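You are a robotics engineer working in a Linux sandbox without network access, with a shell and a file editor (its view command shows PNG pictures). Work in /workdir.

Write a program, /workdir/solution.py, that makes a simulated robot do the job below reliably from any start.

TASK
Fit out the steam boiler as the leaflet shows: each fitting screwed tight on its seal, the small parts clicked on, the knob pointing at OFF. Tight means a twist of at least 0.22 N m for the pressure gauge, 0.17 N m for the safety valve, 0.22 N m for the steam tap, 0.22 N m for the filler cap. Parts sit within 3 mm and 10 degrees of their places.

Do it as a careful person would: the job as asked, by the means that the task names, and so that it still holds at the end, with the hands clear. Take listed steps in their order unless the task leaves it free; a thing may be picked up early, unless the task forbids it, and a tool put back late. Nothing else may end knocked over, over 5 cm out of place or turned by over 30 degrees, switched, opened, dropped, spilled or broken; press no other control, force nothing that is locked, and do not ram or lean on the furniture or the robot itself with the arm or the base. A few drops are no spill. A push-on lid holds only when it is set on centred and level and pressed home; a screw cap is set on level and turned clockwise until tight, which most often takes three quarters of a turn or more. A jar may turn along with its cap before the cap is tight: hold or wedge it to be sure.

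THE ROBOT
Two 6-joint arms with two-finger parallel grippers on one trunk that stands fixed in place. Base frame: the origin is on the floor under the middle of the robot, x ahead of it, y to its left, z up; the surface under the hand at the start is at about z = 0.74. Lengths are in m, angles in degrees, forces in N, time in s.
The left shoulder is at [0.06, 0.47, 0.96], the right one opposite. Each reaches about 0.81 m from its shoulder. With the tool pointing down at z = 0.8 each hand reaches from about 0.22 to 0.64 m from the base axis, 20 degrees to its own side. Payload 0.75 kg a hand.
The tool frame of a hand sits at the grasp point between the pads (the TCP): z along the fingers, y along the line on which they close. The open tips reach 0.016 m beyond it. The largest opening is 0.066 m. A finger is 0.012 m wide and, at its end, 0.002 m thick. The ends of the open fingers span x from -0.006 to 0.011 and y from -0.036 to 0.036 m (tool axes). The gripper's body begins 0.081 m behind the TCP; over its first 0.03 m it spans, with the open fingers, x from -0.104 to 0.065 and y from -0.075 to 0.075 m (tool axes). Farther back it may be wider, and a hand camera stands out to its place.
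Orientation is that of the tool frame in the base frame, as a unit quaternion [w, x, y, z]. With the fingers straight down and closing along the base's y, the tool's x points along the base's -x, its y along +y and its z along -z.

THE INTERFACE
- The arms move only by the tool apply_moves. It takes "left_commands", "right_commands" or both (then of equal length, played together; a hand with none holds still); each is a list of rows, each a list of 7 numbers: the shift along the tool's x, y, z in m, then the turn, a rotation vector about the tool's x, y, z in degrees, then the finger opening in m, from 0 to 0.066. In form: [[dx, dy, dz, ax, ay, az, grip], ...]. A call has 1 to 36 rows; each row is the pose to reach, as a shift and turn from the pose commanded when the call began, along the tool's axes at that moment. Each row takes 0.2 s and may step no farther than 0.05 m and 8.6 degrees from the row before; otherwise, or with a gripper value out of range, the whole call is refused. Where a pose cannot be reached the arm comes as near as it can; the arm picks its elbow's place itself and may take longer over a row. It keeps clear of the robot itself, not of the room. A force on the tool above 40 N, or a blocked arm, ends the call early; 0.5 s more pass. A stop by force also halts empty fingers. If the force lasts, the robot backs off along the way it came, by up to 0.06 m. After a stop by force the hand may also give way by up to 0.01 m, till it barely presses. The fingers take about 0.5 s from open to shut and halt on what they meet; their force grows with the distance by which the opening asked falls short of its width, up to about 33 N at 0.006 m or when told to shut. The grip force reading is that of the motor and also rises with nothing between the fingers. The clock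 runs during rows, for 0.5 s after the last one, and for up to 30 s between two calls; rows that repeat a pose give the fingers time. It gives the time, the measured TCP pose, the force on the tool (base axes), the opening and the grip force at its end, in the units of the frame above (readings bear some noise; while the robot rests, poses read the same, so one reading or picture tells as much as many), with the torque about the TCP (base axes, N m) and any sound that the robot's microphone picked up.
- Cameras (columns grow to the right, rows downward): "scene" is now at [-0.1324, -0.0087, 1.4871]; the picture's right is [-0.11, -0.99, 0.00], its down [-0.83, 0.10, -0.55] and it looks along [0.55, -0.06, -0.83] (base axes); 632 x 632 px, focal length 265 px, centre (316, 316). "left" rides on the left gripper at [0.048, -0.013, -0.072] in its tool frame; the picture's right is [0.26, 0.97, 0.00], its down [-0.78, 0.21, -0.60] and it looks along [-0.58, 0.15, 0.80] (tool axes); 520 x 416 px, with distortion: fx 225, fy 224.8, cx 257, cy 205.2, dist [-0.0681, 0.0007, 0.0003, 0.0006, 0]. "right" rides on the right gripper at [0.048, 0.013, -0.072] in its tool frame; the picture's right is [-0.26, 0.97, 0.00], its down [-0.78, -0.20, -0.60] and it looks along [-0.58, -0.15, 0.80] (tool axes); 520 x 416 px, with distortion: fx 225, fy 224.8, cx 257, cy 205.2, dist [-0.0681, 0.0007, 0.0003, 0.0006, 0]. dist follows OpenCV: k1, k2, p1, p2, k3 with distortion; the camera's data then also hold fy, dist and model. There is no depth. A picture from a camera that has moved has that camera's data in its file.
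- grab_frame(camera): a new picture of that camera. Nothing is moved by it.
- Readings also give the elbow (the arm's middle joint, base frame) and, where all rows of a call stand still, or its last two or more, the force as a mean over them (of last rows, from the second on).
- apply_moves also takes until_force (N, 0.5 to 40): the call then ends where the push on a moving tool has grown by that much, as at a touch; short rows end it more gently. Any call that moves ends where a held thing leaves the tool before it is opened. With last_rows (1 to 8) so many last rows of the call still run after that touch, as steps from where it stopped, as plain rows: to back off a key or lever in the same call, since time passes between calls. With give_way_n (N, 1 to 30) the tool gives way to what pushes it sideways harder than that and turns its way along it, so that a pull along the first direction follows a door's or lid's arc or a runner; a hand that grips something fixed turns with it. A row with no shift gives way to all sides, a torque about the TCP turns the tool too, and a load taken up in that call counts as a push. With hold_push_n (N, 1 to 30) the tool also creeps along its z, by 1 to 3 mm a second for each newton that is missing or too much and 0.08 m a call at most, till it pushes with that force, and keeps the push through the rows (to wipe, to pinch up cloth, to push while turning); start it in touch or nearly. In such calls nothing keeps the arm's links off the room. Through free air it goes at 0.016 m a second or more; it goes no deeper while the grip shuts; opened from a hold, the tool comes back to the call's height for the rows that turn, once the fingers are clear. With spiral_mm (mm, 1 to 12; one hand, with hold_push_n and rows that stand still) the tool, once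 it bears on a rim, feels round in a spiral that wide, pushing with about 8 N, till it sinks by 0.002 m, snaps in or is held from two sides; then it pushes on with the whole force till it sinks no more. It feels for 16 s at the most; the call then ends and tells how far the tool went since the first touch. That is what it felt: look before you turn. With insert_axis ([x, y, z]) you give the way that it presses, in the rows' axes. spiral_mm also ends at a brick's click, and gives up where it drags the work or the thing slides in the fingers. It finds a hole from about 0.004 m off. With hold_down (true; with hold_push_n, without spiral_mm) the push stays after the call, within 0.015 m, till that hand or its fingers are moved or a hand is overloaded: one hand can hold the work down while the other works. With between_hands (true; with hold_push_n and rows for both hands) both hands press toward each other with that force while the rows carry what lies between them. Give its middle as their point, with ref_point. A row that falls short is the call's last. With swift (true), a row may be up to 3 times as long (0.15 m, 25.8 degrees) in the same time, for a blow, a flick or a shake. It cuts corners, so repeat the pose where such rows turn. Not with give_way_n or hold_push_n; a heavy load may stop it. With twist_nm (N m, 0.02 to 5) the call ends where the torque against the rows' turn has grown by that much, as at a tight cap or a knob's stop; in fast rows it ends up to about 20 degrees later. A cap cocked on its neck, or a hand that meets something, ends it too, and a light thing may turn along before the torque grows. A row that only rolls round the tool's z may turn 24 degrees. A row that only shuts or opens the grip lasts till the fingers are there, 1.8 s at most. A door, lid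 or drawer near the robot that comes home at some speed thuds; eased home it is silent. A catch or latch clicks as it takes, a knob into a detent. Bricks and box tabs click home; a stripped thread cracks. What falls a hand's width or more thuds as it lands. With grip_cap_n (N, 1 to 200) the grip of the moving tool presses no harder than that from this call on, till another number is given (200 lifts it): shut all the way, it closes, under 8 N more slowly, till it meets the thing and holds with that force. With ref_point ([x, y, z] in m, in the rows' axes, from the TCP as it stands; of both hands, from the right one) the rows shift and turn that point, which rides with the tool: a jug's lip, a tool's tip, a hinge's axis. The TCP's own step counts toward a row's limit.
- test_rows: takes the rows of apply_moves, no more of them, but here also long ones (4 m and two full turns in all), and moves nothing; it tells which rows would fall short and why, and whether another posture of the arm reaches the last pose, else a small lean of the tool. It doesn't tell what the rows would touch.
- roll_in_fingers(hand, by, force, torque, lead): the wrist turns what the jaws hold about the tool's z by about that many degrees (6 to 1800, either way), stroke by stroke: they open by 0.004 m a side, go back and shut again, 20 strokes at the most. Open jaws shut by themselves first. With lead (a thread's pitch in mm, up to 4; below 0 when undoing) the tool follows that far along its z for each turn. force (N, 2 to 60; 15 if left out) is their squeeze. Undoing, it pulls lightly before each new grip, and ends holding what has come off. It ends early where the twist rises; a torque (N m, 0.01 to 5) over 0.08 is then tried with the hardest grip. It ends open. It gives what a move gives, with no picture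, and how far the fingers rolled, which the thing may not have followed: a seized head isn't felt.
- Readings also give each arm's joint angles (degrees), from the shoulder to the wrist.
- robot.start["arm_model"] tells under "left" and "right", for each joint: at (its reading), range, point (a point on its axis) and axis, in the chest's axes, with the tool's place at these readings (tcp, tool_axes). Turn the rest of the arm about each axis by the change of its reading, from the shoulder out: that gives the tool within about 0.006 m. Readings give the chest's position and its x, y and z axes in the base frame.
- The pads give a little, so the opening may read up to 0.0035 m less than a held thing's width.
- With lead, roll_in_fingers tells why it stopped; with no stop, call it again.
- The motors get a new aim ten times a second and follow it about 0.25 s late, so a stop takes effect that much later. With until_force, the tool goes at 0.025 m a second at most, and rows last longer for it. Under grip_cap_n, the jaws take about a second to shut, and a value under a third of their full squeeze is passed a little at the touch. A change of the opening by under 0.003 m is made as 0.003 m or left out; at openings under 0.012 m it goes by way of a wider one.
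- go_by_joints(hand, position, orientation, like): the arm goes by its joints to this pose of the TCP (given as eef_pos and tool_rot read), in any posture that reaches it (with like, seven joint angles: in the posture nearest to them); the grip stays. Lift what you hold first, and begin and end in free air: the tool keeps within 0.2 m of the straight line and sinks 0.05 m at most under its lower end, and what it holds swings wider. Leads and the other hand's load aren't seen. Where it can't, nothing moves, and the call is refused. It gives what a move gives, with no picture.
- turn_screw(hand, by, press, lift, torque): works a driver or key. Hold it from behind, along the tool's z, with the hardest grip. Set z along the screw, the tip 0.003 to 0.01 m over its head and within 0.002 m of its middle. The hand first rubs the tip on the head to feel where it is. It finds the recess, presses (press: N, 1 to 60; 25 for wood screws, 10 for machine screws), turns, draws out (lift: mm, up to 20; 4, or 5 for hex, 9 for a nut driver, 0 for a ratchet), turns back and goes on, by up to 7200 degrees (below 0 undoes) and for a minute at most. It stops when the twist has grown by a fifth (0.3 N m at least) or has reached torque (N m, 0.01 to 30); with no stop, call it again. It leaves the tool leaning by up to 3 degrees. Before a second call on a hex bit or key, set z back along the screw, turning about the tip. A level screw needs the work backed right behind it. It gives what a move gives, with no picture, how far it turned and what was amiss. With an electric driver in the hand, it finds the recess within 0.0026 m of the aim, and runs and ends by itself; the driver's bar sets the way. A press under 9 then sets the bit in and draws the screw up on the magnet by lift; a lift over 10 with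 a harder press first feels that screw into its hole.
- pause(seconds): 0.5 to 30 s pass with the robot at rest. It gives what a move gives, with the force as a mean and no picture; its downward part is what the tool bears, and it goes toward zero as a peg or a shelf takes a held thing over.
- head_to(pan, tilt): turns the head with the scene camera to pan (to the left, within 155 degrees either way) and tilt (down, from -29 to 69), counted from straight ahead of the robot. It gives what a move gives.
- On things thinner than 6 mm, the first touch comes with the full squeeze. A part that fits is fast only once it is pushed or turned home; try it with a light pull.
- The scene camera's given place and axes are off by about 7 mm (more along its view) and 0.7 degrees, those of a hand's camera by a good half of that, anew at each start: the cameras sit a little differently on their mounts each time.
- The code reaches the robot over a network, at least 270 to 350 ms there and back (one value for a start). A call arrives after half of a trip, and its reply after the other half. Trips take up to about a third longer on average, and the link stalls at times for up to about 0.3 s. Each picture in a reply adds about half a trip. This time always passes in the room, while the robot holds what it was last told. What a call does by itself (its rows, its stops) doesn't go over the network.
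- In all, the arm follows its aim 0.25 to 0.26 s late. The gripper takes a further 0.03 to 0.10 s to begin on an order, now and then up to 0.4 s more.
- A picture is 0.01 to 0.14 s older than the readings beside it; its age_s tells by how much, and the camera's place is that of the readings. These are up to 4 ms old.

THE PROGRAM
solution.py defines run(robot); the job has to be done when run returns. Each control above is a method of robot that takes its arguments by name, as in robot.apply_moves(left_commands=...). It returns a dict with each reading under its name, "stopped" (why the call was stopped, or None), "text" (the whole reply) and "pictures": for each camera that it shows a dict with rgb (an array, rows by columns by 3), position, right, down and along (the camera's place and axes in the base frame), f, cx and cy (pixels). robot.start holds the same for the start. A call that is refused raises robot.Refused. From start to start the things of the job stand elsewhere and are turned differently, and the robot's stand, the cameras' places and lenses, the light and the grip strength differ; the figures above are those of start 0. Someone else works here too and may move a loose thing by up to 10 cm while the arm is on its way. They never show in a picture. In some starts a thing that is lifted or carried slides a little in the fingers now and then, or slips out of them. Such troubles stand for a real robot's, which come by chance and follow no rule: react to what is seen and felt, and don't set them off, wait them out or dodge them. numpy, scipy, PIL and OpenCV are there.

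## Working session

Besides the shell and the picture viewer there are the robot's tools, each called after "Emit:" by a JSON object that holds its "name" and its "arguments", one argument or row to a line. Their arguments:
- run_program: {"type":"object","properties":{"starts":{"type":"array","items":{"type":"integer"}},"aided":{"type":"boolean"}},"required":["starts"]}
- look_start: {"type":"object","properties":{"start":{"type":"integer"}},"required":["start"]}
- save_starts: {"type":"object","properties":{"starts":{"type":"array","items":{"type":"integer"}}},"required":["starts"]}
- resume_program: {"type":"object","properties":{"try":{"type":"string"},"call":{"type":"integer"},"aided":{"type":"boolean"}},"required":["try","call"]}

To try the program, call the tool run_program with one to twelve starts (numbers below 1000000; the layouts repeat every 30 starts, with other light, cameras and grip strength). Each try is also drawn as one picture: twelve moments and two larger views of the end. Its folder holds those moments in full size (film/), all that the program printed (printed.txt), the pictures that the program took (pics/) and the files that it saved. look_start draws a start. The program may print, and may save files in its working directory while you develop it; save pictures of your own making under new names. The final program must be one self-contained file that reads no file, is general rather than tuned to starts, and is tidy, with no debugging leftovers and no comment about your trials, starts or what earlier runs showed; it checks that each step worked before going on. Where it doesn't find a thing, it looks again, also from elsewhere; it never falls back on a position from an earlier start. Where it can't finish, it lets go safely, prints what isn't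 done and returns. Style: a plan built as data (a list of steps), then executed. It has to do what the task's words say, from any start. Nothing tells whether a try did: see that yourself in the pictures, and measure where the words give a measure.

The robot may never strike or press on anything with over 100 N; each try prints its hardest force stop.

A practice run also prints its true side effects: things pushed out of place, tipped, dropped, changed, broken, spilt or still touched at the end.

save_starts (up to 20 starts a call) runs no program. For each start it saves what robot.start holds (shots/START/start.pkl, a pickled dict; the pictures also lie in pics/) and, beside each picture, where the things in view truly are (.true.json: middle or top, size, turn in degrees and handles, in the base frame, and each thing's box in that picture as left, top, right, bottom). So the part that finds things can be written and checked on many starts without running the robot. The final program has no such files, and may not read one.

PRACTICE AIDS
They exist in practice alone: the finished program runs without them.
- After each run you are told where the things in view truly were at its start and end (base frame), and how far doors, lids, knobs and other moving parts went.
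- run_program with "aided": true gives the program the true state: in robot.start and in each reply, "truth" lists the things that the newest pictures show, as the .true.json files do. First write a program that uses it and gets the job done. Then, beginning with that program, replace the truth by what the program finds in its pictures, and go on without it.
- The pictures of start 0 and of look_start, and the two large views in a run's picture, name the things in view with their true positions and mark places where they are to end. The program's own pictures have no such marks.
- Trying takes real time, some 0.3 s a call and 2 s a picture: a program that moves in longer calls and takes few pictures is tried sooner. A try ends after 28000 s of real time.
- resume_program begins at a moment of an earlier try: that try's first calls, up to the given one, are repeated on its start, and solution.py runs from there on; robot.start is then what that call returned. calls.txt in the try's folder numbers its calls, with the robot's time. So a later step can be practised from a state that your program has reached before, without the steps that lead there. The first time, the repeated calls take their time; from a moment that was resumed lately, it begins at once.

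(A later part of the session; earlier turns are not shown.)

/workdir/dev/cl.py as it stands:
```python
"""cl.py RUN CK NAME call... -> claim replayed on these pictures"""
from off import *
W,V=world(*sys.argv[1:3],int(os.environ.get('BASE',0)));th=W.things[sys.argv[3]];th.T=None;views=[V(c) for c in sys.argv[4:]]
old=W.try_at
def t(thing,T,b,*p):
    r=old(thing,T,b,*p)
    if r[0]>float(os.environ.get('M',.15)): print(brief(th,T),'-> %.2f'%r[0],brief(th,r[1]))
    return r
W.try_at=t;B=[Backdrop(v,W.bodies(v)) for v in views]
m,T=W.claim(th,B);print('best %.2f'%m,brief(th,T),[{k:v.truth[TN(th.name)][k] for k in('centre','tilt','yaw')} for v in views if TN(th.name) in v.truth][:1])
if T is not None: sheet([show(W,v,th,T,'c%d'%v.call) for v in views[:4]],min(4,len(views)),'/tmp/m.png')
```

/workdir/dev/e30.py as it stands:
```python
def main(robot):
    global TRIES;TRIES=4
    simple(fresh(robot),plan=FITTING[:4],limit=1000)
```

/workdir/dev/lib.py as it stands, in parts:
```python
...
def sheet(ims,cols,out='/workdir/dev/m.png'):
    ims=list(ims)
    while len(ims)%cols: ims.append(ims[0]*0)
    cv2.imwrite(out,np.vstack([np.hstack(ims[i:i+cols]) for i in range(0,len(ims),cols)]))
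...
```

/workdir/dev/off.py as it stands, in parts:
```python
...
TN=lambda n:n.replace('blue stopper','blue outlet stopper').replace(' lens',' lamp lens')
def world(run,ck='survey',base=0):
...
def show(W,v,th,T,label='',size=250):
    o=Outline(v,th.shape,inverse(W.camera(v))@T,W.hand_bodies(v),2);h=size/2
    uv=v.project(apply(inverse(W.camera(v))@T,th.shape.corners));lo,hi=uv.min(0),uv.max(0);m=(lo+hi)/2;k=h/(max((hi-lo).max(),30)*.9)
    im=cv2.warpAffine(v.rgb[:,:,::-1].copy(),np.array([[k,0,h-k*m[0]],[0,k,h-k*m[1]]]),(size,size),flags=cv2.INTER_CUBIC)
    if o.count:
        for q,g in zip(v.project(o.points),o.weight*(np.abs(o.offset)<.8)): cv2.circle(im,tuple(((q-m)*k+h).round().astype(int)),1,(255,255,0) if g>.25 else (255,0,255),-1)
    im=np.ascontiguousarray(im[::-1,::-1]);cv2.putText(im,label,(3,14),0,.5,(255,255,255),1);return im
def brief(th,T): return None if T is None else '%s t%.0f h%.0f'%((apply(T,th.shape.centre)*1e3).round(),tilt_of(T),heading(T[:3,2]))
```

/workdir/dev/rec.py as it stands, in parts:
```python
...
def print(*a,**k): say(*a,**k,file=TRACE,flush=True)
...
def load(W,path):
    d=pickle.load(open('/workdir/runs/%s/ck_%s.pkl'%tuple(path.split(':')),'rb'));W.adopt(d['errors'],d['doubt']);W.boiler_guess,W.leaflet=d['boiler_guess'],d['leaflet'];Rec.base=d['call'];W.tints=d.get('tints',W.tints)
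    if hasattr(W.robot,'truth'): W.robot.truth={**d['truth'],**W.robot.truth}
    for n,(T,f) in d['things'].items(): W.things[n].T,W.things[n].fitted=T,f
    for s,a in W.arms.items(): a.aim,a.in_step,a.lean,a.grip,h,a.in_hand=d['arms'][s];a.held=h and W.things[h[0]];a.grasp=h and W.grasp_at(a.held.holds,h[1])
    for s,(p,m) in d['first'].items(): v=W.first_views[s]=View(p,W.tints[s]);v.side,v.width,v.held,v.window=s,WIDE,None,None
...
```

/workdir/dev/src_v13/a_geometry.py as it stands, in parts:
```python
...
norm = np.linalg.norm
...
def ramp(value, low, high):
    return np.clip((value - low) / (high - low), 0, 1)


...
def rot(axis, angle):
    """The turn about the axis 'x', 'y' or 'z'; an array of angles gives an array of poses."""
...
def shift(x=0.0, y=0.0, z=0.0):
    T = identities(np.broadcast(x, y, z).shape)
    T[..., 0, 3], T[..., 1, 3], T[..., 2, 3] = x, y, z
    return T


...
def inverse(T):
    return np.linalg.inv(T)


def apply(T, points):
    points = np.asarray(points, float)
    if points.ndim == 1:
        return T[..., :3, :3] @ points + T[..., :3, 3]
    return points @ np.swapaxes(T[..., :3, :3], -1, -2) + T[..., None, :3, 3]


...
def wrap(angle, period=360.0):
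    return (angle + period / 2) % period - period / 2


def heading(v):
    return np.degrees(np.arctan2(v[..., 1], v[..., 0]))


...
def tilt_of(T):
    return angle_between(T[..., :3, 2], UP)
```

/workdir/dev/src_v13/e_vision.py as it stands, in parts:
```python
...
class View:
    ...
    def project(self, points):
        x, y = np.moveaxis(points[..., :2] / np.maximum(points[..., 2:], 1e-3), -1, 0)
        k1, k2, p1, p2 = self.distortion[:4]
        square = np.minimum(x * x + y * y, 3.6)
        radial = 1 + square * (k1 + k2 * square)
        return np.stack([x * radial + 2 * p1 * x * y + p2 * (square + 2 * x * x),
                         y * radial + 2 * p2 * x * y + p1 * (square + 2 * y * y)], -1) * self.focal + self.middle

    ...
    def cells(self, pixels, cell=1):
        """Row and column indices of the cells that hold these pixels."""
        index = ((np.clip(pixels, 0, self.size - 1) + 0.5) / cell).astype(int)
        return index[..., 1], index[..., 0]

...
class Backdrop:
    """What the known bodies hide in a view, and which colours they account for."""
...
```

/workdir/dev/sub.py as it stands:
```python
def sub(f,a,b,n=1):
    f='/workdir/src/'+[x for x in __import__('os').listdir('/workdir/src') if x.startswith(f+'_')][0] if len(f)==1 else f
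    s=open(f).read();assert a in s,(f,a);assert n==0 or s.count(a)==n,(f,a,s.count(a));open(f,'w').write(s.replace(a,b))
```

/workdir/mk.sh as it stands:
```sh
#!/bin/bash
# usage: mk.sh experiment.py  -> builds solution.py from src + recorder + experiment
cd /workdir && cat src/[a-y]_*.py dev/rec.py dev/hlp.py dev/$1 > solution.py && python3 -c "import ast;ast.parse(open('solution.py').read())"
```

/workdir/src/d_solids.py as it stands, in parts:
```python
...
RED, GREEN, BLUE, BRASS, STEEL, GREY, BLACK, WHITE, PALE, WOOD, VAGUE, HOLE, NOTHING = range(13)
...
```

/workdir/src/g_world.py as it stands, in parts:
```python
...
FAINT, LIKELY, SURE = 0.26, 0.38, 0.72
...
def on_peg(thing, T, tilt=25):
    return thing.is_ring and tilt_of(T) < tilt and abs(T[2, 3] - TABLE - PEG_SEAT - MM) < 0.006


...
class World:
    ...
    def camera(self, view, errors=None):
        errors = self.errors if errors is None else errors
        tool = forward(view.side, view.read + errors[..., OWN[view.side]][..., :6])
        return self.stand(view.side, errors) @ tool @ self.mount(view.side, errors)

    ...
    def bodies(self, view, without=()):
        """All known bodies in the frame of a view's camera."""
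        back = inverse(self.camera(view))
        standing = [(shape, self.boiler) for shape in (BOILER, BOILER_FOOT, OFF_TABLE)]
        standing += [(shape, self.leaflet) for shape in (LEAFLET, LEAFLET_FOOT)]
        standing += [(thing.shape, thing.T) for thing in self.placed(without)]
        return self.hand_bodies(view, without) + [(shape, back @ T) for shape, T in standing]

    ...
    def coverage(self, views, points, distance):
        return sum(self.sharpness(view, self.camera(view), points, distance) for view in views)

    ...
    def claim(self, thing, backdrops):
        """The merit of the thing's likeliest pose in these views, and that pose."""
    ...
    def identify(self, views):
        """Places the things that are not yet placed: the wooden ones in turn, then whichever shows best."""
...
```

View /tmp/m.png

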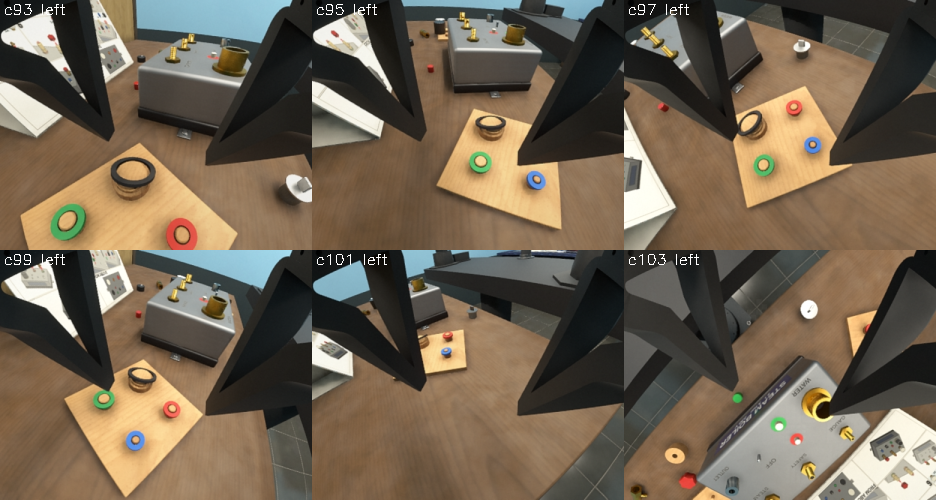

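```bash
cd /workdir/dev && head -3 ../runs/092_start150/trace.txt; M=.1 python cl.py 092_start150 survey 'black seal' 89 91 93 | tail -12; python - <<'EOF'
from off import *
W,V=world('092_start150');W2,_=world('092_start150','green_seal')
for n,t in W.things.items(): print(n,brief(t,t.T),'|',brief(t,W2.things[n].T))
EOF
```

```text
ck survey 67
missing ['fitting board']
== black seal t192 c67
[487. 282. 764.] t0 h-25 -> 0.29 [487. 277. 764.] t0 h0
[487. 283. 767.] t21 h61 -> 0.65 [488. 275. 764.] t25 h-85
[495. 278. 763.] t30 h-28 -> 0.64 [488. 275. 764.] t25 h-85
[471. 264. 752.] t0 h0 -> 0.74 [488. 275. 764.] t25 h-85
best 0.74 [488. 275. 764.] t25 h-85 [{'centre': [0.488, 0.274, 0.765], 'tilt': 25, 'yaw': -114.0}]
seal board [472. 329. 754.] t0 h-25 | [ 495. -310.  754.] t1 h-67
fitting board None | [472. 330. 750.] t0 h170
stopper stand [ 536. -363.  750.] t0 h99 | [ 302. -206.  750.] t0 h-100
black seal [487. 282. 764.] t0 h-25 | [499. 259. 773.] t58 h-25
green seal [519. 344. 764.] t0 h-25 | [494. -96. 847.] t2 h172
red seal [420. 317. 764.] t0 h-25 | [420. 317. 764.] t0 h-10
blue seal [453. 379. 764.] t0 h-25 | [453. 379. 764.] t0 h-10
filler cap [ 567. -312.  763.] t0 h-3 | [ 566. -312.  773.] t1 h152
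pressure gauge [ 565. -438.  763.] t0 h-41 | [ 565. -438.  763.] t0 h-41
strainer [290. 229. 759.] t0 h-67 | [290. 229. 759.] t0 h-67
red handwheel [ 371. -263.  748.] t0 h149 | [ 371. -263.  748.] t0 h149
safety valve [ 639. -299.  753.] t89 h-63 | [ 639. -299.  753.] t89 h-63
steam tap [ 304. -403.  751.] t95 h-65 | [ 304. -403.  751.] t95 h-65
heat knob [ 688. -183.  750.] t0 h-121 | [ 688. -183.  750.] t0 h-121
blue stopper [ 384. -465.  750.] t91 h-43 | [ 384. -465.  750.] t91 h-43
green lens [315.  -7. 748.] t0 h-2 | [315.  -7. 748.] t0 h-2
red lens [598.  41. 748.] t0 h-57 | [598.  41. 748.] t0 h-57
```

```bash
cd /workdir/dev && cat > /tmp/t1.py <<'EOF'
from off import *
W,V=world('092_start150');views=[V(W.cnt[p[0]]) for p in W.P if W.cnt[p[0]]<=67 and p[1]!='scene' and W.cnt[p[0]]>0]
print([v.call for v in views])
for t in W.things.values():
    if t.name!='seal board': t.T=None
th=W.things['fitting board'];old=W.try_at
def t(thing,T,b,*p):
    r=old(thing,T,b,*p);print(brief(th,T),'-> %.2f'%r[0],brief(th,r[1]),r[1] is not None and heading(r[1][:3,0]));return r
W.try_at=t;B=[Backdrop(v,W.bodies(v)) for v in views]
W.claim(th,B)
T=shift(.497,-.306,.74)@rot('z',-90)
m,T2=t(th,T,B)
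probes = apply(T, th.shape.centre) + 0.6 * th.shape.radius * np.vstack([np.eye(3), -np.eye(3)[:2]])
sh=[W.coverage([v], probes, 0.1).mean() for v in views]
sheet([show(W,views[i],th,T2,'c%d'%views[i].call,330) for i in np.argsort(sh)[::-1][:3]],3,'/tmp/m.png')
EOF
PYTHONPATH=. python /tmp/t1.py; cat ../src/e_vision.py
```

```text
# ---------------------------------------------------------------------------- fitting shapes to pictures

TONES = np.array([(1 / 3, 1 / 3, 1 / 3), (1, -1, 0), (0.5, 0.5, -1)])


def material_maps(rgb):
    """For each material, how much each pixel looks like it, from 0 to 255."""
    r, g, b = cv2.split(cv2.GaussianBlur(rgb.astype(np.float32) / 255, (0, 0), 0.7))
    high, low = np.maximum(np.maximum(r, g), b), np.minimum(np.minimum(r, g), b)
    scale = high + 0.06
    red = ramp((r - g - np.maximum(g - b, 0)) / scale, 0.18, 0.36)
    yellow = (g - b) / (g + 0.03)
    gleam = ramp(g / scale, 0.82, 0.88) * ramp(yellow, 0.08, 0.18) * ramp(r, 0.8, 0.95)
    brass = np.maximum(ramp(yellow, 0.41, 0.55) * (r > 0.9 * g) * (r < 2.2 * g), gleam)
    colourless = ramp((high - low + 0.5 * (r - b)) / scale, 0.42, 0.24)
    brown = ramp((r - b) / scale, 0.15, 0.3) * (1 - red) * (1 - brass) * (r > g)
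    level = np.quantile(r[brown > 0.9], 0.5) if (brown > 0.9).any() else 0.5
    level = np.clip(level, 0.38, 0.62)
    grey = colourless * ramp(high, 0.13, 0.24)
    dark = np.maximum(ramp(high, 0.27, 0.17), ramp(high / cv2.blur(scale, (15, 15)), 0.72, 0.52))
    black = np.maximum(colourless * ramp(high, 0.75, 0.45), 0.8 * dark * (1 - brass) * (1 - red))
    maps = {RED: red, GREEN: ramp((g - np.maximum(r, b)) / scale, 0.05, 0.22), BLUE: ramp((b - r) / scale, 0.25, 0.45),
            BRASS: brass, STEEL: grey, GREY: grey, BLACK: black,
            WHITE: colourless * ramp(low, 0.5, 0.72), PALE: colourless * ramp(low / level, 0.7, 0.95),
            WOOD: brown * ramp(r / level, 1.25, 1.5), VAGUE: 0.35 + 0.65 * grey, HOLE: 0 * r,
            NOTHING: brown * (1 - black)}
    return np.array([(maps[material] * 255).astype(np.uint8) for material in range(NOTHING + 1)])


class View:
    """One picture and the lens that took it."""

    def __init__(self, picture, tint=1.0):
        self.raw = np.asarray(picture['rgb'])
        self.size = np.array(self.raw.shape[1::-1])
        self.focal = np.array([picture['f'], picture.get('fy', picture['f'])])
        self.middle = np.array([picture['cx'], picture['cy']])
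        self.distortion = picture.get('dist', np.zeros(5))
        self.balance(tint)

    def balance(self, tint):
        """Takes out a colour cast, given as its ratio of red to blue."""
        self.rgb = np.clip(self.raw * tint ** np.array([-0.5, 0, 0.5]), 0, 255).astype(np.uint8, order='C')
        self.maps = material_maps(self.rgb)

    def project(self, points):
        x, y = np.moveaxis(points[..., :2] / np.maximum(points[..., 2:], 1e-3), -1, 0)
        k1, k2, p1, p2 = self.distortion[:4]
        square = np.minimum(x * x + y * y, 3.6)
        radial = 1 + square * (k1 + k2 * square)
        return np.stack([x * radial + 2 * p1 * x * y + p2 * (square + 2 * x * x),
                         y * radial + 2 * p2 * x * y + p1 * (square + 2 * y * y)], -1) * self.focal + self.middle

    def rays(self, pixels):
        rays = np.c_[(pixels - self.middle) / self.focal, np.ones(len(pixels))]
        for _ in range(8):
            rays[:, :2] += (pixels - self.project(rays)) / self.focal
        return unit(rays)

    def contains(self, pixels, border=4):
        return ((pixels > border) & (pixels < self.size - 1 - border)).all(-1)

    def cells(self, pixels, cell=1):
        """Row and column indices of the cells that hold these pixels."""
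        index = ((np.clip(pixels, 0, self.size - 1) + 0.5) / cell).astype(int)
        return index[..., 1], index[..., 0]

    def likeness(self, materials, pixels):
        return self.maps[(materials, *self.cells(pixels))] / 255


class Backdrop:
    """What the known bodies hide in a view, and which colours they account for."""
    CELL = 4

    def __init__(self, view, bodies):
        columns, rows = -(-view.size // self.CELL)
        pixels = (np.mgrid[:rows, :columns][::-1].reshape(2, -1).T + 0.5) * self.CELL - 0.5
        distance, material = (a.reshape(rows, columns) for a in cast(bodies, view.rays(pixels)))
        self.view, self.distance = view, distance
        colourless = (STEEL, GREY, BLACK, WHITE, PALE, VAGUE)
        self.fresh = np.array([cv2.erode((~np.isin(material, colourless if kind in colourless else kind))
                                         .astype(np.float32), np.ones((3, 3))) for kind in range(NOTHING + 1)])
        self.fresh[PALE, material == WHITE] = 0.7  # a dial may stand in front of the leaflet

    def evidence(self, points, materials):
        """For points in the camera's frame: whether each would show, and whether its material shows there."""
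        pixels = self.view.project(points)
        cells = self.view.cells(pixels, self.CELL)
        shows = self.view.contains(pixels) & (self.distance[cells] > norm(points, axis=-1) * 0.95 - 0.004)
        return shows * self.fresh[(materials, *cells)], self.view.likeness(materials, pixels)

    def overlap(self, shape, poses):
        """How well the shape, at each pose, covers pixels of its own colours: 1 at best, 0 where unseen."""
        points, normals, materials = shape.skin
        points = apply(poses, points)
        facing = np.maximum(-(normals @ np.swapaxes(poses[:, :3, :3], 1, 2) * unit(points)).sum(-1), 0)
        shows, likeness = self.evidence(points, materials)
        return (facing * shows * (likeness - 0.35) / 0.65).sum(1) / (facing.sum(1) + 1e-9)


def search(score, covariance, seeds=None, rounds=8):
    """The parameters that score best near any of the seeds, bred from the best so far in ever smaller steps."""
    rng = np.random.default_rng(0)
    root = np.linalg.cholesky(covariance)
    seeds = np.zeros((1, len(root))) if seeds is None else seeds
    kept = np.c_[np.zeros(seeds.shape), seeds, score(seeds)]
    for i in range(rounds):
        young = np.resize(kept, (max(160, 3 * len(kept)), kept.shape[1]))
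        z, seed = np.split(young[:, :-1], 2, axis=1)
        z += rng.normal(size=z.shape) * (rng.random(z.shape) < 0.6) * 1.2 * 0.7 ** i
        young[:, -1] = score(seed + z @ root.T) - 0.006 * (z ** 2).sum(1)
        kept = np.vstack([kept, young])
        kept = kept[np.argsort(-kept[:, -1])[:max(4, 32 >> i // 2)]]
    z, seed = np.split(kept[0, :-1], 2)
    return seed + root @ z, kept[0, -1]


class Outline:
    """The open outline of a shape in a view, and the picture's edges that lie nearest to it."""

    def __init__(self, view, shape, T, others, reach):
        eye = -T[:3, 3] @ T[:3, :3]
        edges = [solid.outline(eye) for solid in shape.solids]
        inner = np.repeat([solid.material for solid in shape.solids], [len(edge[0]) for edge in edges])
        start, end, outward = (np.vstack(column) for column in zip(*edges))
        start, end, outward = apply(T, start), apply(T, end), outward @ T[:3, :3].T
        lengths = norm(np.cross(unit(start), unit(end)), axis=1) * view.focal[0]
        marks = np.arange(1.0, lengths.sum(), max(2.5, lengths.sum() / 700))
        i = np.searchsorted(np.cumsum(lengths), marks)
        points = end[i] + ((np.cumsum(lengths)[i] - marks) / lengths[i])[:, None] * (start - end)[i]
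        framed = view.contains(view.project(points)) & (points[:, 2] > 0.55 * norm(points[:, :2], axis=1))
        points, i = points[framed], i[framed]
        side = unit(np.cross(points, (end - start)[i]))
        side *= np.sign((side * outward[i]).sum(1) + 1e-12)[:, None] / view.focal[0]
        rays = np.vstack([unit(unit(points) + k * side) for k in (-1.5, 0.3, 1.5)])
        distance, material = (a.reshape(3, -1) for a in cast([(shape, T)] + others, rays))
        depth = norm(points, axis=1)
        alone = (material[1] == material[2]) | (material[1] == VAGUE)
        open_ = (material[0] == inner[i]) & (material[2] != inner[i]) & alone \
            & (distance[1] > depth - 0.0015) & (distance[2] > depth - 0.006)
        self.points, self.count = points[open_], open_.sum()
        if self.count:
            self.match(view, unit(end - start)[i][open_], side[open_], inner[i][open_], material[2][open_], reach)

    def match(self, view, tangent, side, inner, outer, reach):
        pixels = view.project(self.points)
        along = unit(view.project(self.points + 1e-4 * tangent) - pixels)
        across = along[:, ::-1] * [1, -1]
        across *= np.sign(((view.project(self.points + 0.02 * side) - pixels) * across).sum(1))[:, None]
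        steps = np.arange(-reach - 2, reach + 2.01, 0.5)
        line = pixels[:, None] + steps[:, None] * across[:, None]
        tones = sum(cv2.remap(view.rgb, (line + k * along[:, None]).astype(np.float32), None, cv2.INTER_CUBIC,
                              borderMode=cv2.BORDER_REPLICATE) / 765 for k in (-0.8, 0, 0.8)) @ TONES.T
        slope = norm(tones[:, 2:] - tones[:, :-2], axis=2)
        before, here, after = slope[:, 2:-4], slope[:, 3:-3], slope[:, 4:-2]
        fall = [maps[:, :-8] - maps[:, 8:] for maps in (view.likeness(m[:, None], line) for m in (inner, outer))]
        contrast = np.clip(np.maximum(fall[0], 0.5 * (fall[0] - fall[1])) + 0.5 * (inner == VAGUE)[:, None], 0, 1)
        merit = here / (here + 0.08) * (0.4 + 0.6 * contrast) * np.exp(-0.5 * (steps[4:-4] / (0.8 * reach)) ** 2)
        merit *= (here >= before) & (here > after)
        best = np.arange(self.count), merit.argmax(1)
        a, b, c = before[best], here[best], after[best]
        self.offset = steps[4:-4][best[1]] + 0.25 * np.clip((a - c) / (a - 2 * b + c - 1e-9), -2, 2)
        self.weight = (merit[best] > 0) * b ** 2 / (b ** 2 + 0.04 ** 2) * (0.4 + 0.6 * contrast[best])
        moves = [np.broadcast_to(axis, self.points.shape) for axis in np.eye(3)]
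        moves += [np.radians(np.cross(axis, self.points)) for axis in np.eye(3)]
        self.rates = np.stack([((view.project(self.points + 1e-6 * move) - pixels) * across).sum(1) * 1e6
                               for move in moves], 1)

    @property
    def support(self):
        """How many points of the outline lie on an edge of the right colours."""
        return (self.weight * np.exp(-(self.offset / 1.2) ** 2)).sum() if self.count else 0.0


VIEW_DOUBT = np.diag([0.15 * MM] * 3 + [0.07] * 3) ** 2


def fit(targets, covariance, x=None, reaches=(6, 5, 4, 3, 2, 2)):
    """Moves parameters till outlines lie on edges. A target is (view, shape, place, other bodies), where
    place(x) is the shape's pose in that view. Returns the parameters, their covariance and the outlines."""
    prior = np.linalg.inv(covariance)
    x = np.zeros(len(prior)) if x is None else x
    probe = np.sqrt(np.diag(covariance)) * 1e-3
    for reach in reaches:
        outlines, terms = [], []
        for view, shape, place, others in targets:
            poses = place(np.vstack([x, x + np.diag(probe)]))
            outlines.append(Outline(view, shape, poses[0], others, reach))
            if outlines[-1].count > 5:
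                moves = poses[1:] @ inverse(poses[0])
                terms.append((outlines[-1], np.c_[moves[:, :3, 3], turn_of(moves[:, :3, :3])].T / probe))
        twists = [np.zeros(6) for _ in terms]
        for width in (0.8, 0.5, 0.35, 0.3):
            information, pull, sums = prior.copy(), -prior @ x, []
            for (outline, chain), twist in zip(terms, twists):
                weight = outline.weight / (1 + ((outline.rates @ twist - outline.offset) / (width * reach)) ** 2) ** 2
                H, g = outline.rates.T @ (weight[:, None] * outline.rates), outline.rates.T @ (weight * outline.offset)
                soften = np.linalg.inv(np.eye(6) + H @ VIEW_DOUBT)
                sums.append((soften @ H, soften @ g))
                information += chain.T @ sums[-1][0] @ chain
                pull += chain.T @ sums[-1][1]
            step = np.linalg.solve(information, pull)
            twists = [chain @ step + VIEW_DOUBT @ (g - H @ chain @ step) for (_, chain), (H, g) in zip(terms, sums)]
        x = x + step
    return x, np.linalg.inv(information), outlines


def agreement(outlines):
    """The share of the outlines that the pictures bear out."""
    return sum(outline.support for outline in outlines) / (sum(outline.count for outline in outlines) + 10)


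def vary(T, centre, x):
    """T turned about its own z by x[6], then nudged by x[:6] about a centre given in its own frame."""
    return nudge(T, x[..., :6], apply(T, centre)) @ rot('z', x[..., 6])Traceback (most recent call last):
  File "/tmp/t1.py", line 1, in <module>
    from off import *
  File "/workdir/dev/off.py", line 2, in <module>
    from lib import *
  File "/workdir/dev/lib.py", line 3, in <module>
    exec(''.join(open(f).read() for f in sorted(glob.glob('/workdir/src/[a-y]_*.py'))))
    ~~~~^^^^^^^^^^^^^^^^^^^^^^^^^^^^^^^^^^^^^^^^^^^^^^^^^^^^^^^^^^^^^^^^^^^^^^^^^^^^^^^
  File "<string>", line 7, in <module>
ModuleNotFoundError: No module named 'cv2'
```

View /tmp/m.png

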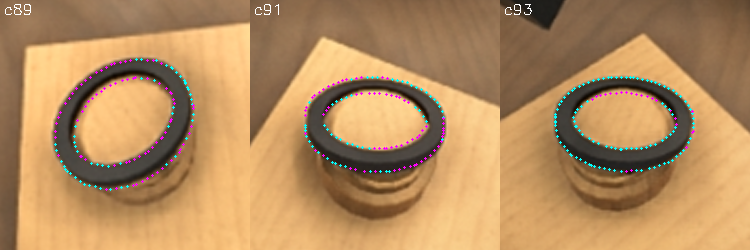

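```bash
cd /workdir/dev && python - < /tmp/t1.py
```

```text
[np.int64(1), np.int64(2), np.int64(7), np.int64(9), np.int64(12), np.int64(14), np.int64(16), np.int64(18), np.int64(20), np.int64(23), np.int64(25), np.int64(27), np.int64(29), np.int64(32), np.int64(34), np.int64(37), np.int64(39), np.int64(41), np.int64(43), np.int64(46), np.int64(48), np.int64(50), np.int64(52), np.int64(54), np.int64(56), np.int64(58), np.int64(60), np.int64(63), np.int64(65), np.int64(67)]
[ 515. -308.  750.] t0 h0 -> 0.11 [ 519. -304.  750.] t0 h-149 -68.43217996484012
[ 497. -306.  750.] t0 h0 -> 0.00 None FalseTraceback (most recent call last):
  File "<stdin>", line 15, in <module>
  File "/workdir/dev/off.py", line 16, in show
    o=Outline(v,th.shape,inverse(W.camera(v))@T,W.hand_bodies(v),2);h=size/2
                         ~~~~~~~~~~~~~~~~~~~~^~
ValueError: matmul: Input operand 1 does not have enough dimensions (has 0, gufunc core with signature (n?,k),(k,m?)->(n?,m?) requires 1)
```

View /tmp/m.png

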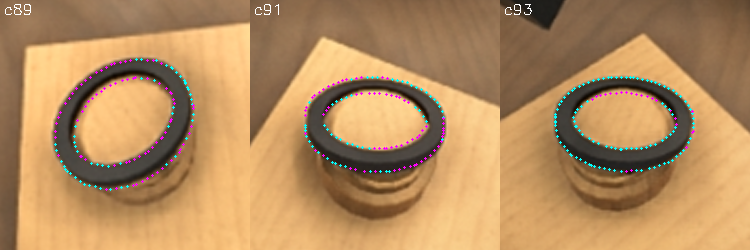

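```bash
cd /workdir/dev && cat > /tmp/t2.py <<'EOF'
from off import *
W,V=world('092_start150');views=[V(W.cnt[p[0]]) for p in W.P if W.cnt[p[0]]<=67 and p[1]!='scene' and W.cnt[p[0]]>0]
th=W.things['fitting board'];T=shift(.497,-.306,.74)@rot('z',-90);print(W.tints)
probes = apply(T, th.shape.centre) + 0.6 * th.shape.radius * np.vstack([np.eye(3), -np.eye(3)[:2]])
sh=[W.coverage([v], probes, 0.1).mean() for v in views];ims=[];m=[]
for i in np.argsort(sh)[::-1][:3]:
    v=views[i];ims.append(cv2.resize(v.rgb[::-1,::-1,::-1],None,fx=.6,fy=.6));m.append(cv2.resize(np.dstack([v.maps[WOOD][::-1,::-1]]*3),None,fx=.6,fy=.6))
    P=v.project(apply(inverse(W.camera(v))@T,np.array([[0,0,.01],[.06,0,.01],[-.06,0,.01],[0,-.1,0],[0.1,0,0]])));print(v.call,v.rgb[v.cells(P)].tolist())
sheet(ims+m,3,'/tmp/m.png')
EOF
python - < /tmp/t2.py
```

```text
{'left': np.float64(0.9492717227523858), 'right': np.float64(0.9133589415279556)}
50 [[255, 234, 162], [255, 238, 167], [37, 36, 33], [179, 142, 108], [173, 135, 102]]
43 [[255, 231, 163], [255, 239, 172], [255, 233, 162], [34, 29, 24], [170, 133, 101]]
32 [[255, 255, 179], [255, 254, 187], [255, 255, 177], [185, 141, 102], [190, 145, 105]]
```

View /tmp/m.png

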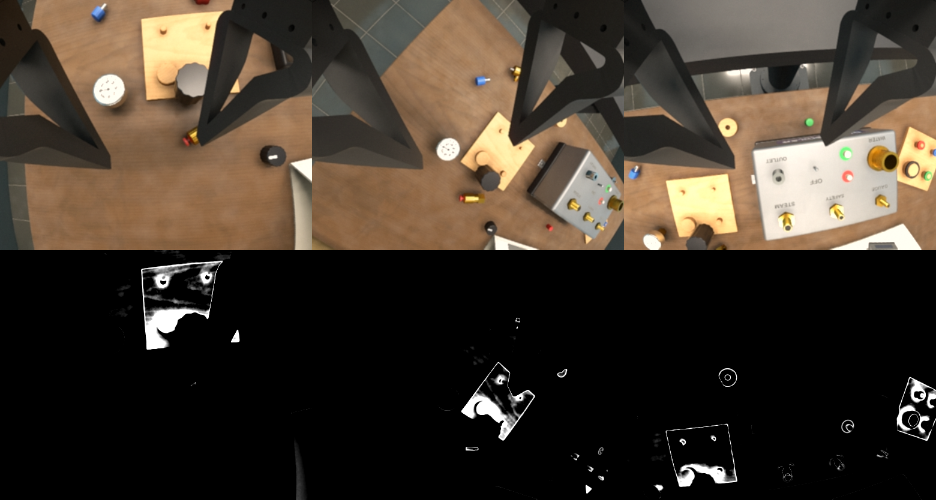

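```bash
cd /workdir/dev && python - <<'EOF'
from sub import sub
sub('e','''    brass = np.maximum(ramp(yellow, 0.41, 0.55) * (r > 0.9 * g) * (r < 2.2 * g), gleam)
''','''    golden = ramp(yellow, 0.41, 0.55) * (r > 0.9 * g) * (r < 2.2 * g)
    brass = np.maximum(golden, gleam)
''')
sub('e','''            WOOD: brown * ramp(r / level, 1.25, 1.5), VAGUE: 0.35 + 0.65 * grey, HOLE: 0 * r,
            NOTHING: brown * (1 - black)}''','''            WOOD: np.minimum(brown * ramp(r / level, 1.25, 1.5) + gleam * (1 - golden), 1),
            VAGUE: 0.35 + 0.65 * grey, HOLE: 0 * r, NOTHING: brown * (1 - black)}''')
sub('g','def on_peg(thing, T, tilt=25):','def on_peg(thing, T, tilt=25):')
sub('i','np.inf if on_peg(thing, T) else','np.inf if on_peg(thing, T, 15) else')
EOF
cat > rs.py <<'EOF'
"""rs.py RUN... : replays identify on the survey's pictures; lists what differs from the truth"""
from off import *
import glob
from multiprocessing import Pool
def one(run):
    W,V=world(run);n=pickle.load(open('/workdir/runs/%s/ck_survey.pkl'%run,'rb'));truth=n['truth']
    views=[V(W.cnt[p[0]]) for p in W.P if 0<W.cnt[p[0]]<=n['call'] and p[1]!='scene'];M={}
    for t in W.things.values(): t.T=None
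    old=W.claim
    def c(th,b): M[th.name]=r=old(th,b);return r
    W.claim=c;W.identify(views);out=[]
    for k,t in W.things.items():
        if t.T is None: out.append(k+' MISSING')
        elif TN(k) in truth:
            e=(apply(t.T,t.shape.centre)-truth[TN(k)]['centre'])*1e3
            if norm(e[:2])>16 or abs(e[2])>5 or M[k][0]<.5: out.append('%s %s t%.0f m%.2f'%(k,e.round(),tilt_of(t.T),M[k][0]))
    return '%s bright %.0f %s'%(run,np.mean([v.raw.mean() for v in views]),out)
with Pool(2) as p:
    for r in p.imap(one,[d.split('/')[-1] for d in sorted(sum((glob.glob('/workdir/runs/%s*'%a) for a in sys.argv[1:]),[]))]): print(r,flush=True)
EOF
export OMP_NUM_THREADS=1 OPENBLAS_NUM_THREADS=1; time python rs.py 092
```

```text
092_start123 bright 91 ['black seal [1. 1. 0.] t0 m0.50']
092_start135 bright 75 []
092_start137 bright 84 ['pressure gauge [-2.  6.  2.] t0 m0.48']
092_start139 bright 94 ['steam tap [ 2. -3.  1.] t97 m0.49']
092_start150 bright 97 ['filler cap [-3. -1. -2.] t1 m0.42']
092_start152 bright 86 ['fitting board MISSING', 'filler cap [  1.   6. -10.] t0 m0.61', 'safety valve [  2.   6. -10.] t87 m0.64']
092_start154 bright 76 []
092_start157 bright 77 []
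092_start161 bright 95 ['steam tap [ -5. -12.   0.] t97 m0.50']
092_start164 bright 85 ['filler cap [-6.  2.  0.] t0 m0.44']
real	3m9.859s
user	5m29.587s
sys	0m0.857s
```

```bash
cd /workdir/dev && grep -H '^missing' ../runs/09[0-2]*/trace.txt | grep -v '\[\]'; cat > rc.py <<'EOF'
"""rc.py RUN:NAME ... : one thing's claim in the survey, drawn in its three best views"""
from off import *
ims=[]
for a in sys.argv[1:]:
    run,name=a.split(':');W,V=world(run);n=pickle.load(open('/workdir/runs/%s/ck_survey.pkl'%run,'rb'));th=W.things[name]
    views=[V(W.cnt[p[0]]) for p in W.P if 0<W.cnt[p[0]]<=n['call'] and p[1]!='scene'];names=list(W.things)
    for t in W.things.values():
        if t.colour!=WOOD or names.index(t.name)>=names.index(name): t.T=None
    old=W.try_at
    def t(thing,T,b,*p):
        r=old(thing,T,b,*p)
        if r[0]>.2: print(run,brief(th,T),'-> %.2f'%r[0],brief(th,r[1]),'%.0f'%heading(r[1][:3,0]))
        return r
    W.try_at=t;m,T=W.claim(th,[Backdrop(v,W.bodies(v)) for v in views]);print(n['truth'].get(TN(name),{}).get('centre'),n['truth'].get(TN(name),{}).get('yaw'))
    probes = apply(T, th.shape.centre) + 0.6 * th.shape.radius * np.vstack([np.eye(3), -np.eye(3)[:2]])
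    sh=[W.coverage([v], probes, 0.1).mean() for v in views]
    ims+=[show(W,views[i],th,T,'c%d'%views[i].call,260) for i in np.argsort(sh)[::-1][:3]]
sheet(ims,3,'/tmp/m.png')
EOF
python rc.py '092_start152:fitting board' '092_start164:filler cap'
```

```text
../runs/091_start128/trace.txt:missing ['fitting board']
../runs/092_start150/trace.txt:missing ['fitting board']
[0.577, -0.393, 0.75] -90.0
092_start164 [599.   8. 763.] t0 h0 -> 0.44 [594.   8. 763.] t0 h-54 14
092_start164 [599.   8. 765.] t90 h0 -> 0.36 [607.   9. 765.] t95 h-88 12
092_start164 [599.   8. 763.] t180 h0 -> 0.37 [594.   8. 763.] t180 h114 171
[0.6, 0.006, 0.763] 81.0
```

View /tmp/m.png

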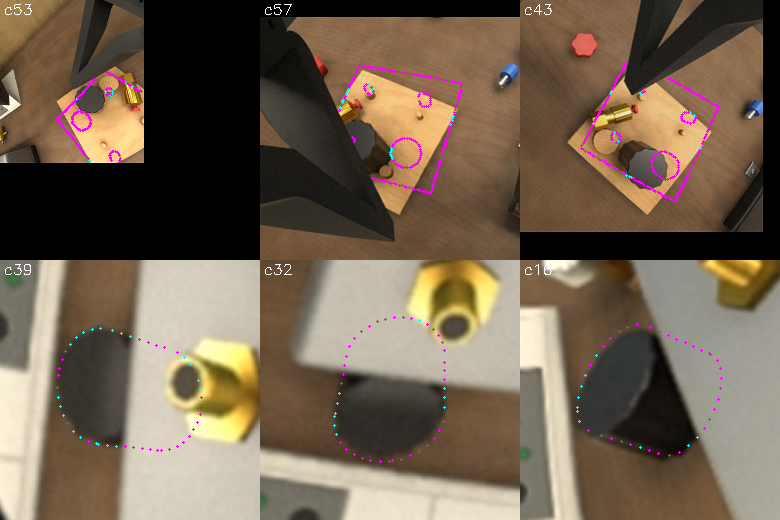

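```bash
cd /workdir/dev && cat > rb.py <<'EOF'
"""rb.py RUN... : replays the search for the wooden things"""
from off import *
import glob
from multiprocessing import Pool
def one(run):
    if not os.path.exists('/workdir/runs/%s/ck_survey.pkl'%run): return ''
    W,V=world(run);n=pickle.load(open('/workdir/runs/%s/ck_survey.pkl'%run,'rb'));truth=n['truth']
    views=[V(W.cnt[p[0]]) for p in W.P if 0<W.cnt[p[0]]<=n['call'] and p[1]!='scene'];out=[]
    for t in W.things.values(): t.T=None
    for k in ('seal board','fitting board','stopper stand'):
        t=W.things[k];m,T=W.claim(t,[Backdrop(v,W.bodies(v)) for v in views]);t.T=T if m>LIKELY else None
        bad=T is None or k in truth and (norm(T[:2,3]-truth[k]['centre'][:2])>.018 or t.period and abs(wrap(heading(T[:3,0])-truth[k]['yaw']-180*(k[:2]=='se'),360))>8)
        out.append('%.2f%s'%(m,'!!'*bool(bad)))
    return run.replace('_start','/')+' '+' '.join(out)
with Pool(2) as p: print(' | '.join(p.map(one,[d.split('/')[-1] for d in sorted(sum((glob.glob('/workdir/runs/%s*'%a) for a in sys.argv[1:]),[]))],1)))
EOF
python - <<'EOF'
from sub import sub
sub('g','''        best = (0.0, None)
        for flip in (0, 180)[:1 + lying]:''','''        best, reaches = (0.0, None), (24, 16, 10, 6, 4) if shape.radius > 0.08 else (6, 4)
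        for flip in (0, 180)[:1 + lying]:''')
sub('g','views, doubt, shape, (6, 4))','views, doubt, shape, reaches)')
EOF
export OMP_NUM_THREADS=1 OPENBLAS_NUM_THREADS=1; time python rb.py 090 091 092
```

```text
090/100 0.86 0.57 0.76 | 090/102 0.81 0.66 0.63 | 090/103 0.89 0.63 0.68 | 090/108 0.62 0.58 0.75 | 090/118 0.80 0.62 0.71 | 090/91 0.69 0.74 0.61 | 090/94 0.80 0.69 0.72 | 090/95 0.78 0.68 0.74 | 091/123 0.78 0.79 0.62 | 091/126 0.90 0.78 0.70 | 091/128 0.74 0.73 0.79 | 091/129 0.76 0.71 0.65 | 091/133 0.80 0.69 0.73 | 091/135 0.57 0.73 0.76 | 091/137 0.77 0.54 0.66 | 091/139 0.82 0.67 0.74 | 092/123 0.83 0.67 0.58 | 092/135 0.77 0.72 0.73 | 092/137 0.86 0.71 0.64 | 092/139 0.90 0.75 0.74 | 092/150 0.84 0.66 0.74 | 092/152 0.84 0.38!! 0.77 | 092/154 0.67 0.74 0.68 | 092/157 0.88 0.61 0.78 | 092/161 0.80 0.61 0.74 | 092/164 0.77 0.69 0.80
real	1m16.578s
user	2m19.380s
sys	0m1.093s
```

```bash
cd /workdir/dev && python rc.py '092_start152:fitting board'
```

```text
092_start152 [ 547. -376.  750.] t0 h0 -> 0.38 [ 567. -390.  750.] t2 h-79 1
[0.577, -0.393, 0.75] -90.0
```

View /tmp/m.png

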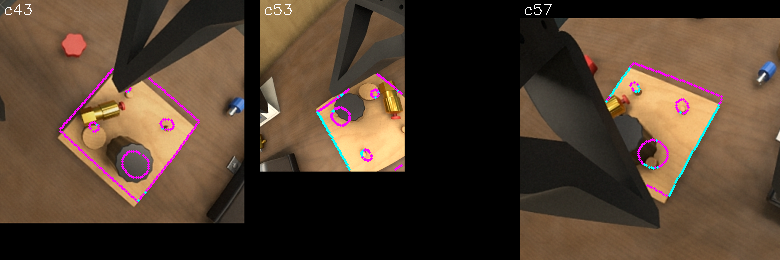

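```bash
cd /workdir/dev && python - <<'EOF'
from sub import sub
sub('g','(24, 16, 10, 6, 4) if','(24, 24, 18, 18, 12, 6, 4) if')
EOF
export OMP_NUM_THREADS=1 OPENBLAS_NUM_THREADS=1; time python rb.py 083 090 091 092
```

```text
083/63 0.70 0.67 0.71 | 083/65 0.74 0.71 0.69 | 083/66 0.78 0.72 0.67 | 083/68 0.90 0.63 0.89 | 083/69 0.91 0.74 0.68 | 083/73 0.86 0.76 0.54 | 083/75 0.79 0.74 0.79 | 083/77 0.98 0.79 0.69 | 090/100 0.86 0.58 0.76 | 090/102 0.81 0.66 0.63 | 090/103 0.89 0.63 0.68 | 090/108 0.62 0.58 0.75 | 090/118 0.80 0.62 0.71 | 090/91 0.69 0.74 0.61 | 090/94 0.80 0.69 0.72 | 090/95 0.78 0.68 0.74 | 091/123 0.78 0.78 0.62 | 091/126 0.91 0.78 0.70 | 091/128 0.74 0.73 0.79 | 091/129 0.76 0.71 0.65 | 091/133 0.80 0.69 0.73 | 091/135 0.57 0.73 0.76 | 091/137 0.78 0.54 0.66 | 091/139 0.82 0.67 0.74 | 092/123 0.83 0.67 0.58 | 092/135 0.77 0.72 0.73 | 092/137 0.86 0.71 0.64 | 092/139 0.90 0.75 0.74 | 092/150 0.84 0.66 0.74 | 092/152 0.84 0.49 0.77 | 092/154 0.67 0.74 0.68 | 092/157 0.88 0.60 0.78 | 092/161 0.80 0.61 0.74 | 092/164 0.77 0.69 0.80
real	1m39.339s
user	3m6.180s
sys	0m1.049s
```

```bash
cd /workdir && sed -i 's/limit=1000/limit=1500/' dev/e30.py && ./mk.sh e30.py && python -c "import solution"
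```

```text
(no output)
```

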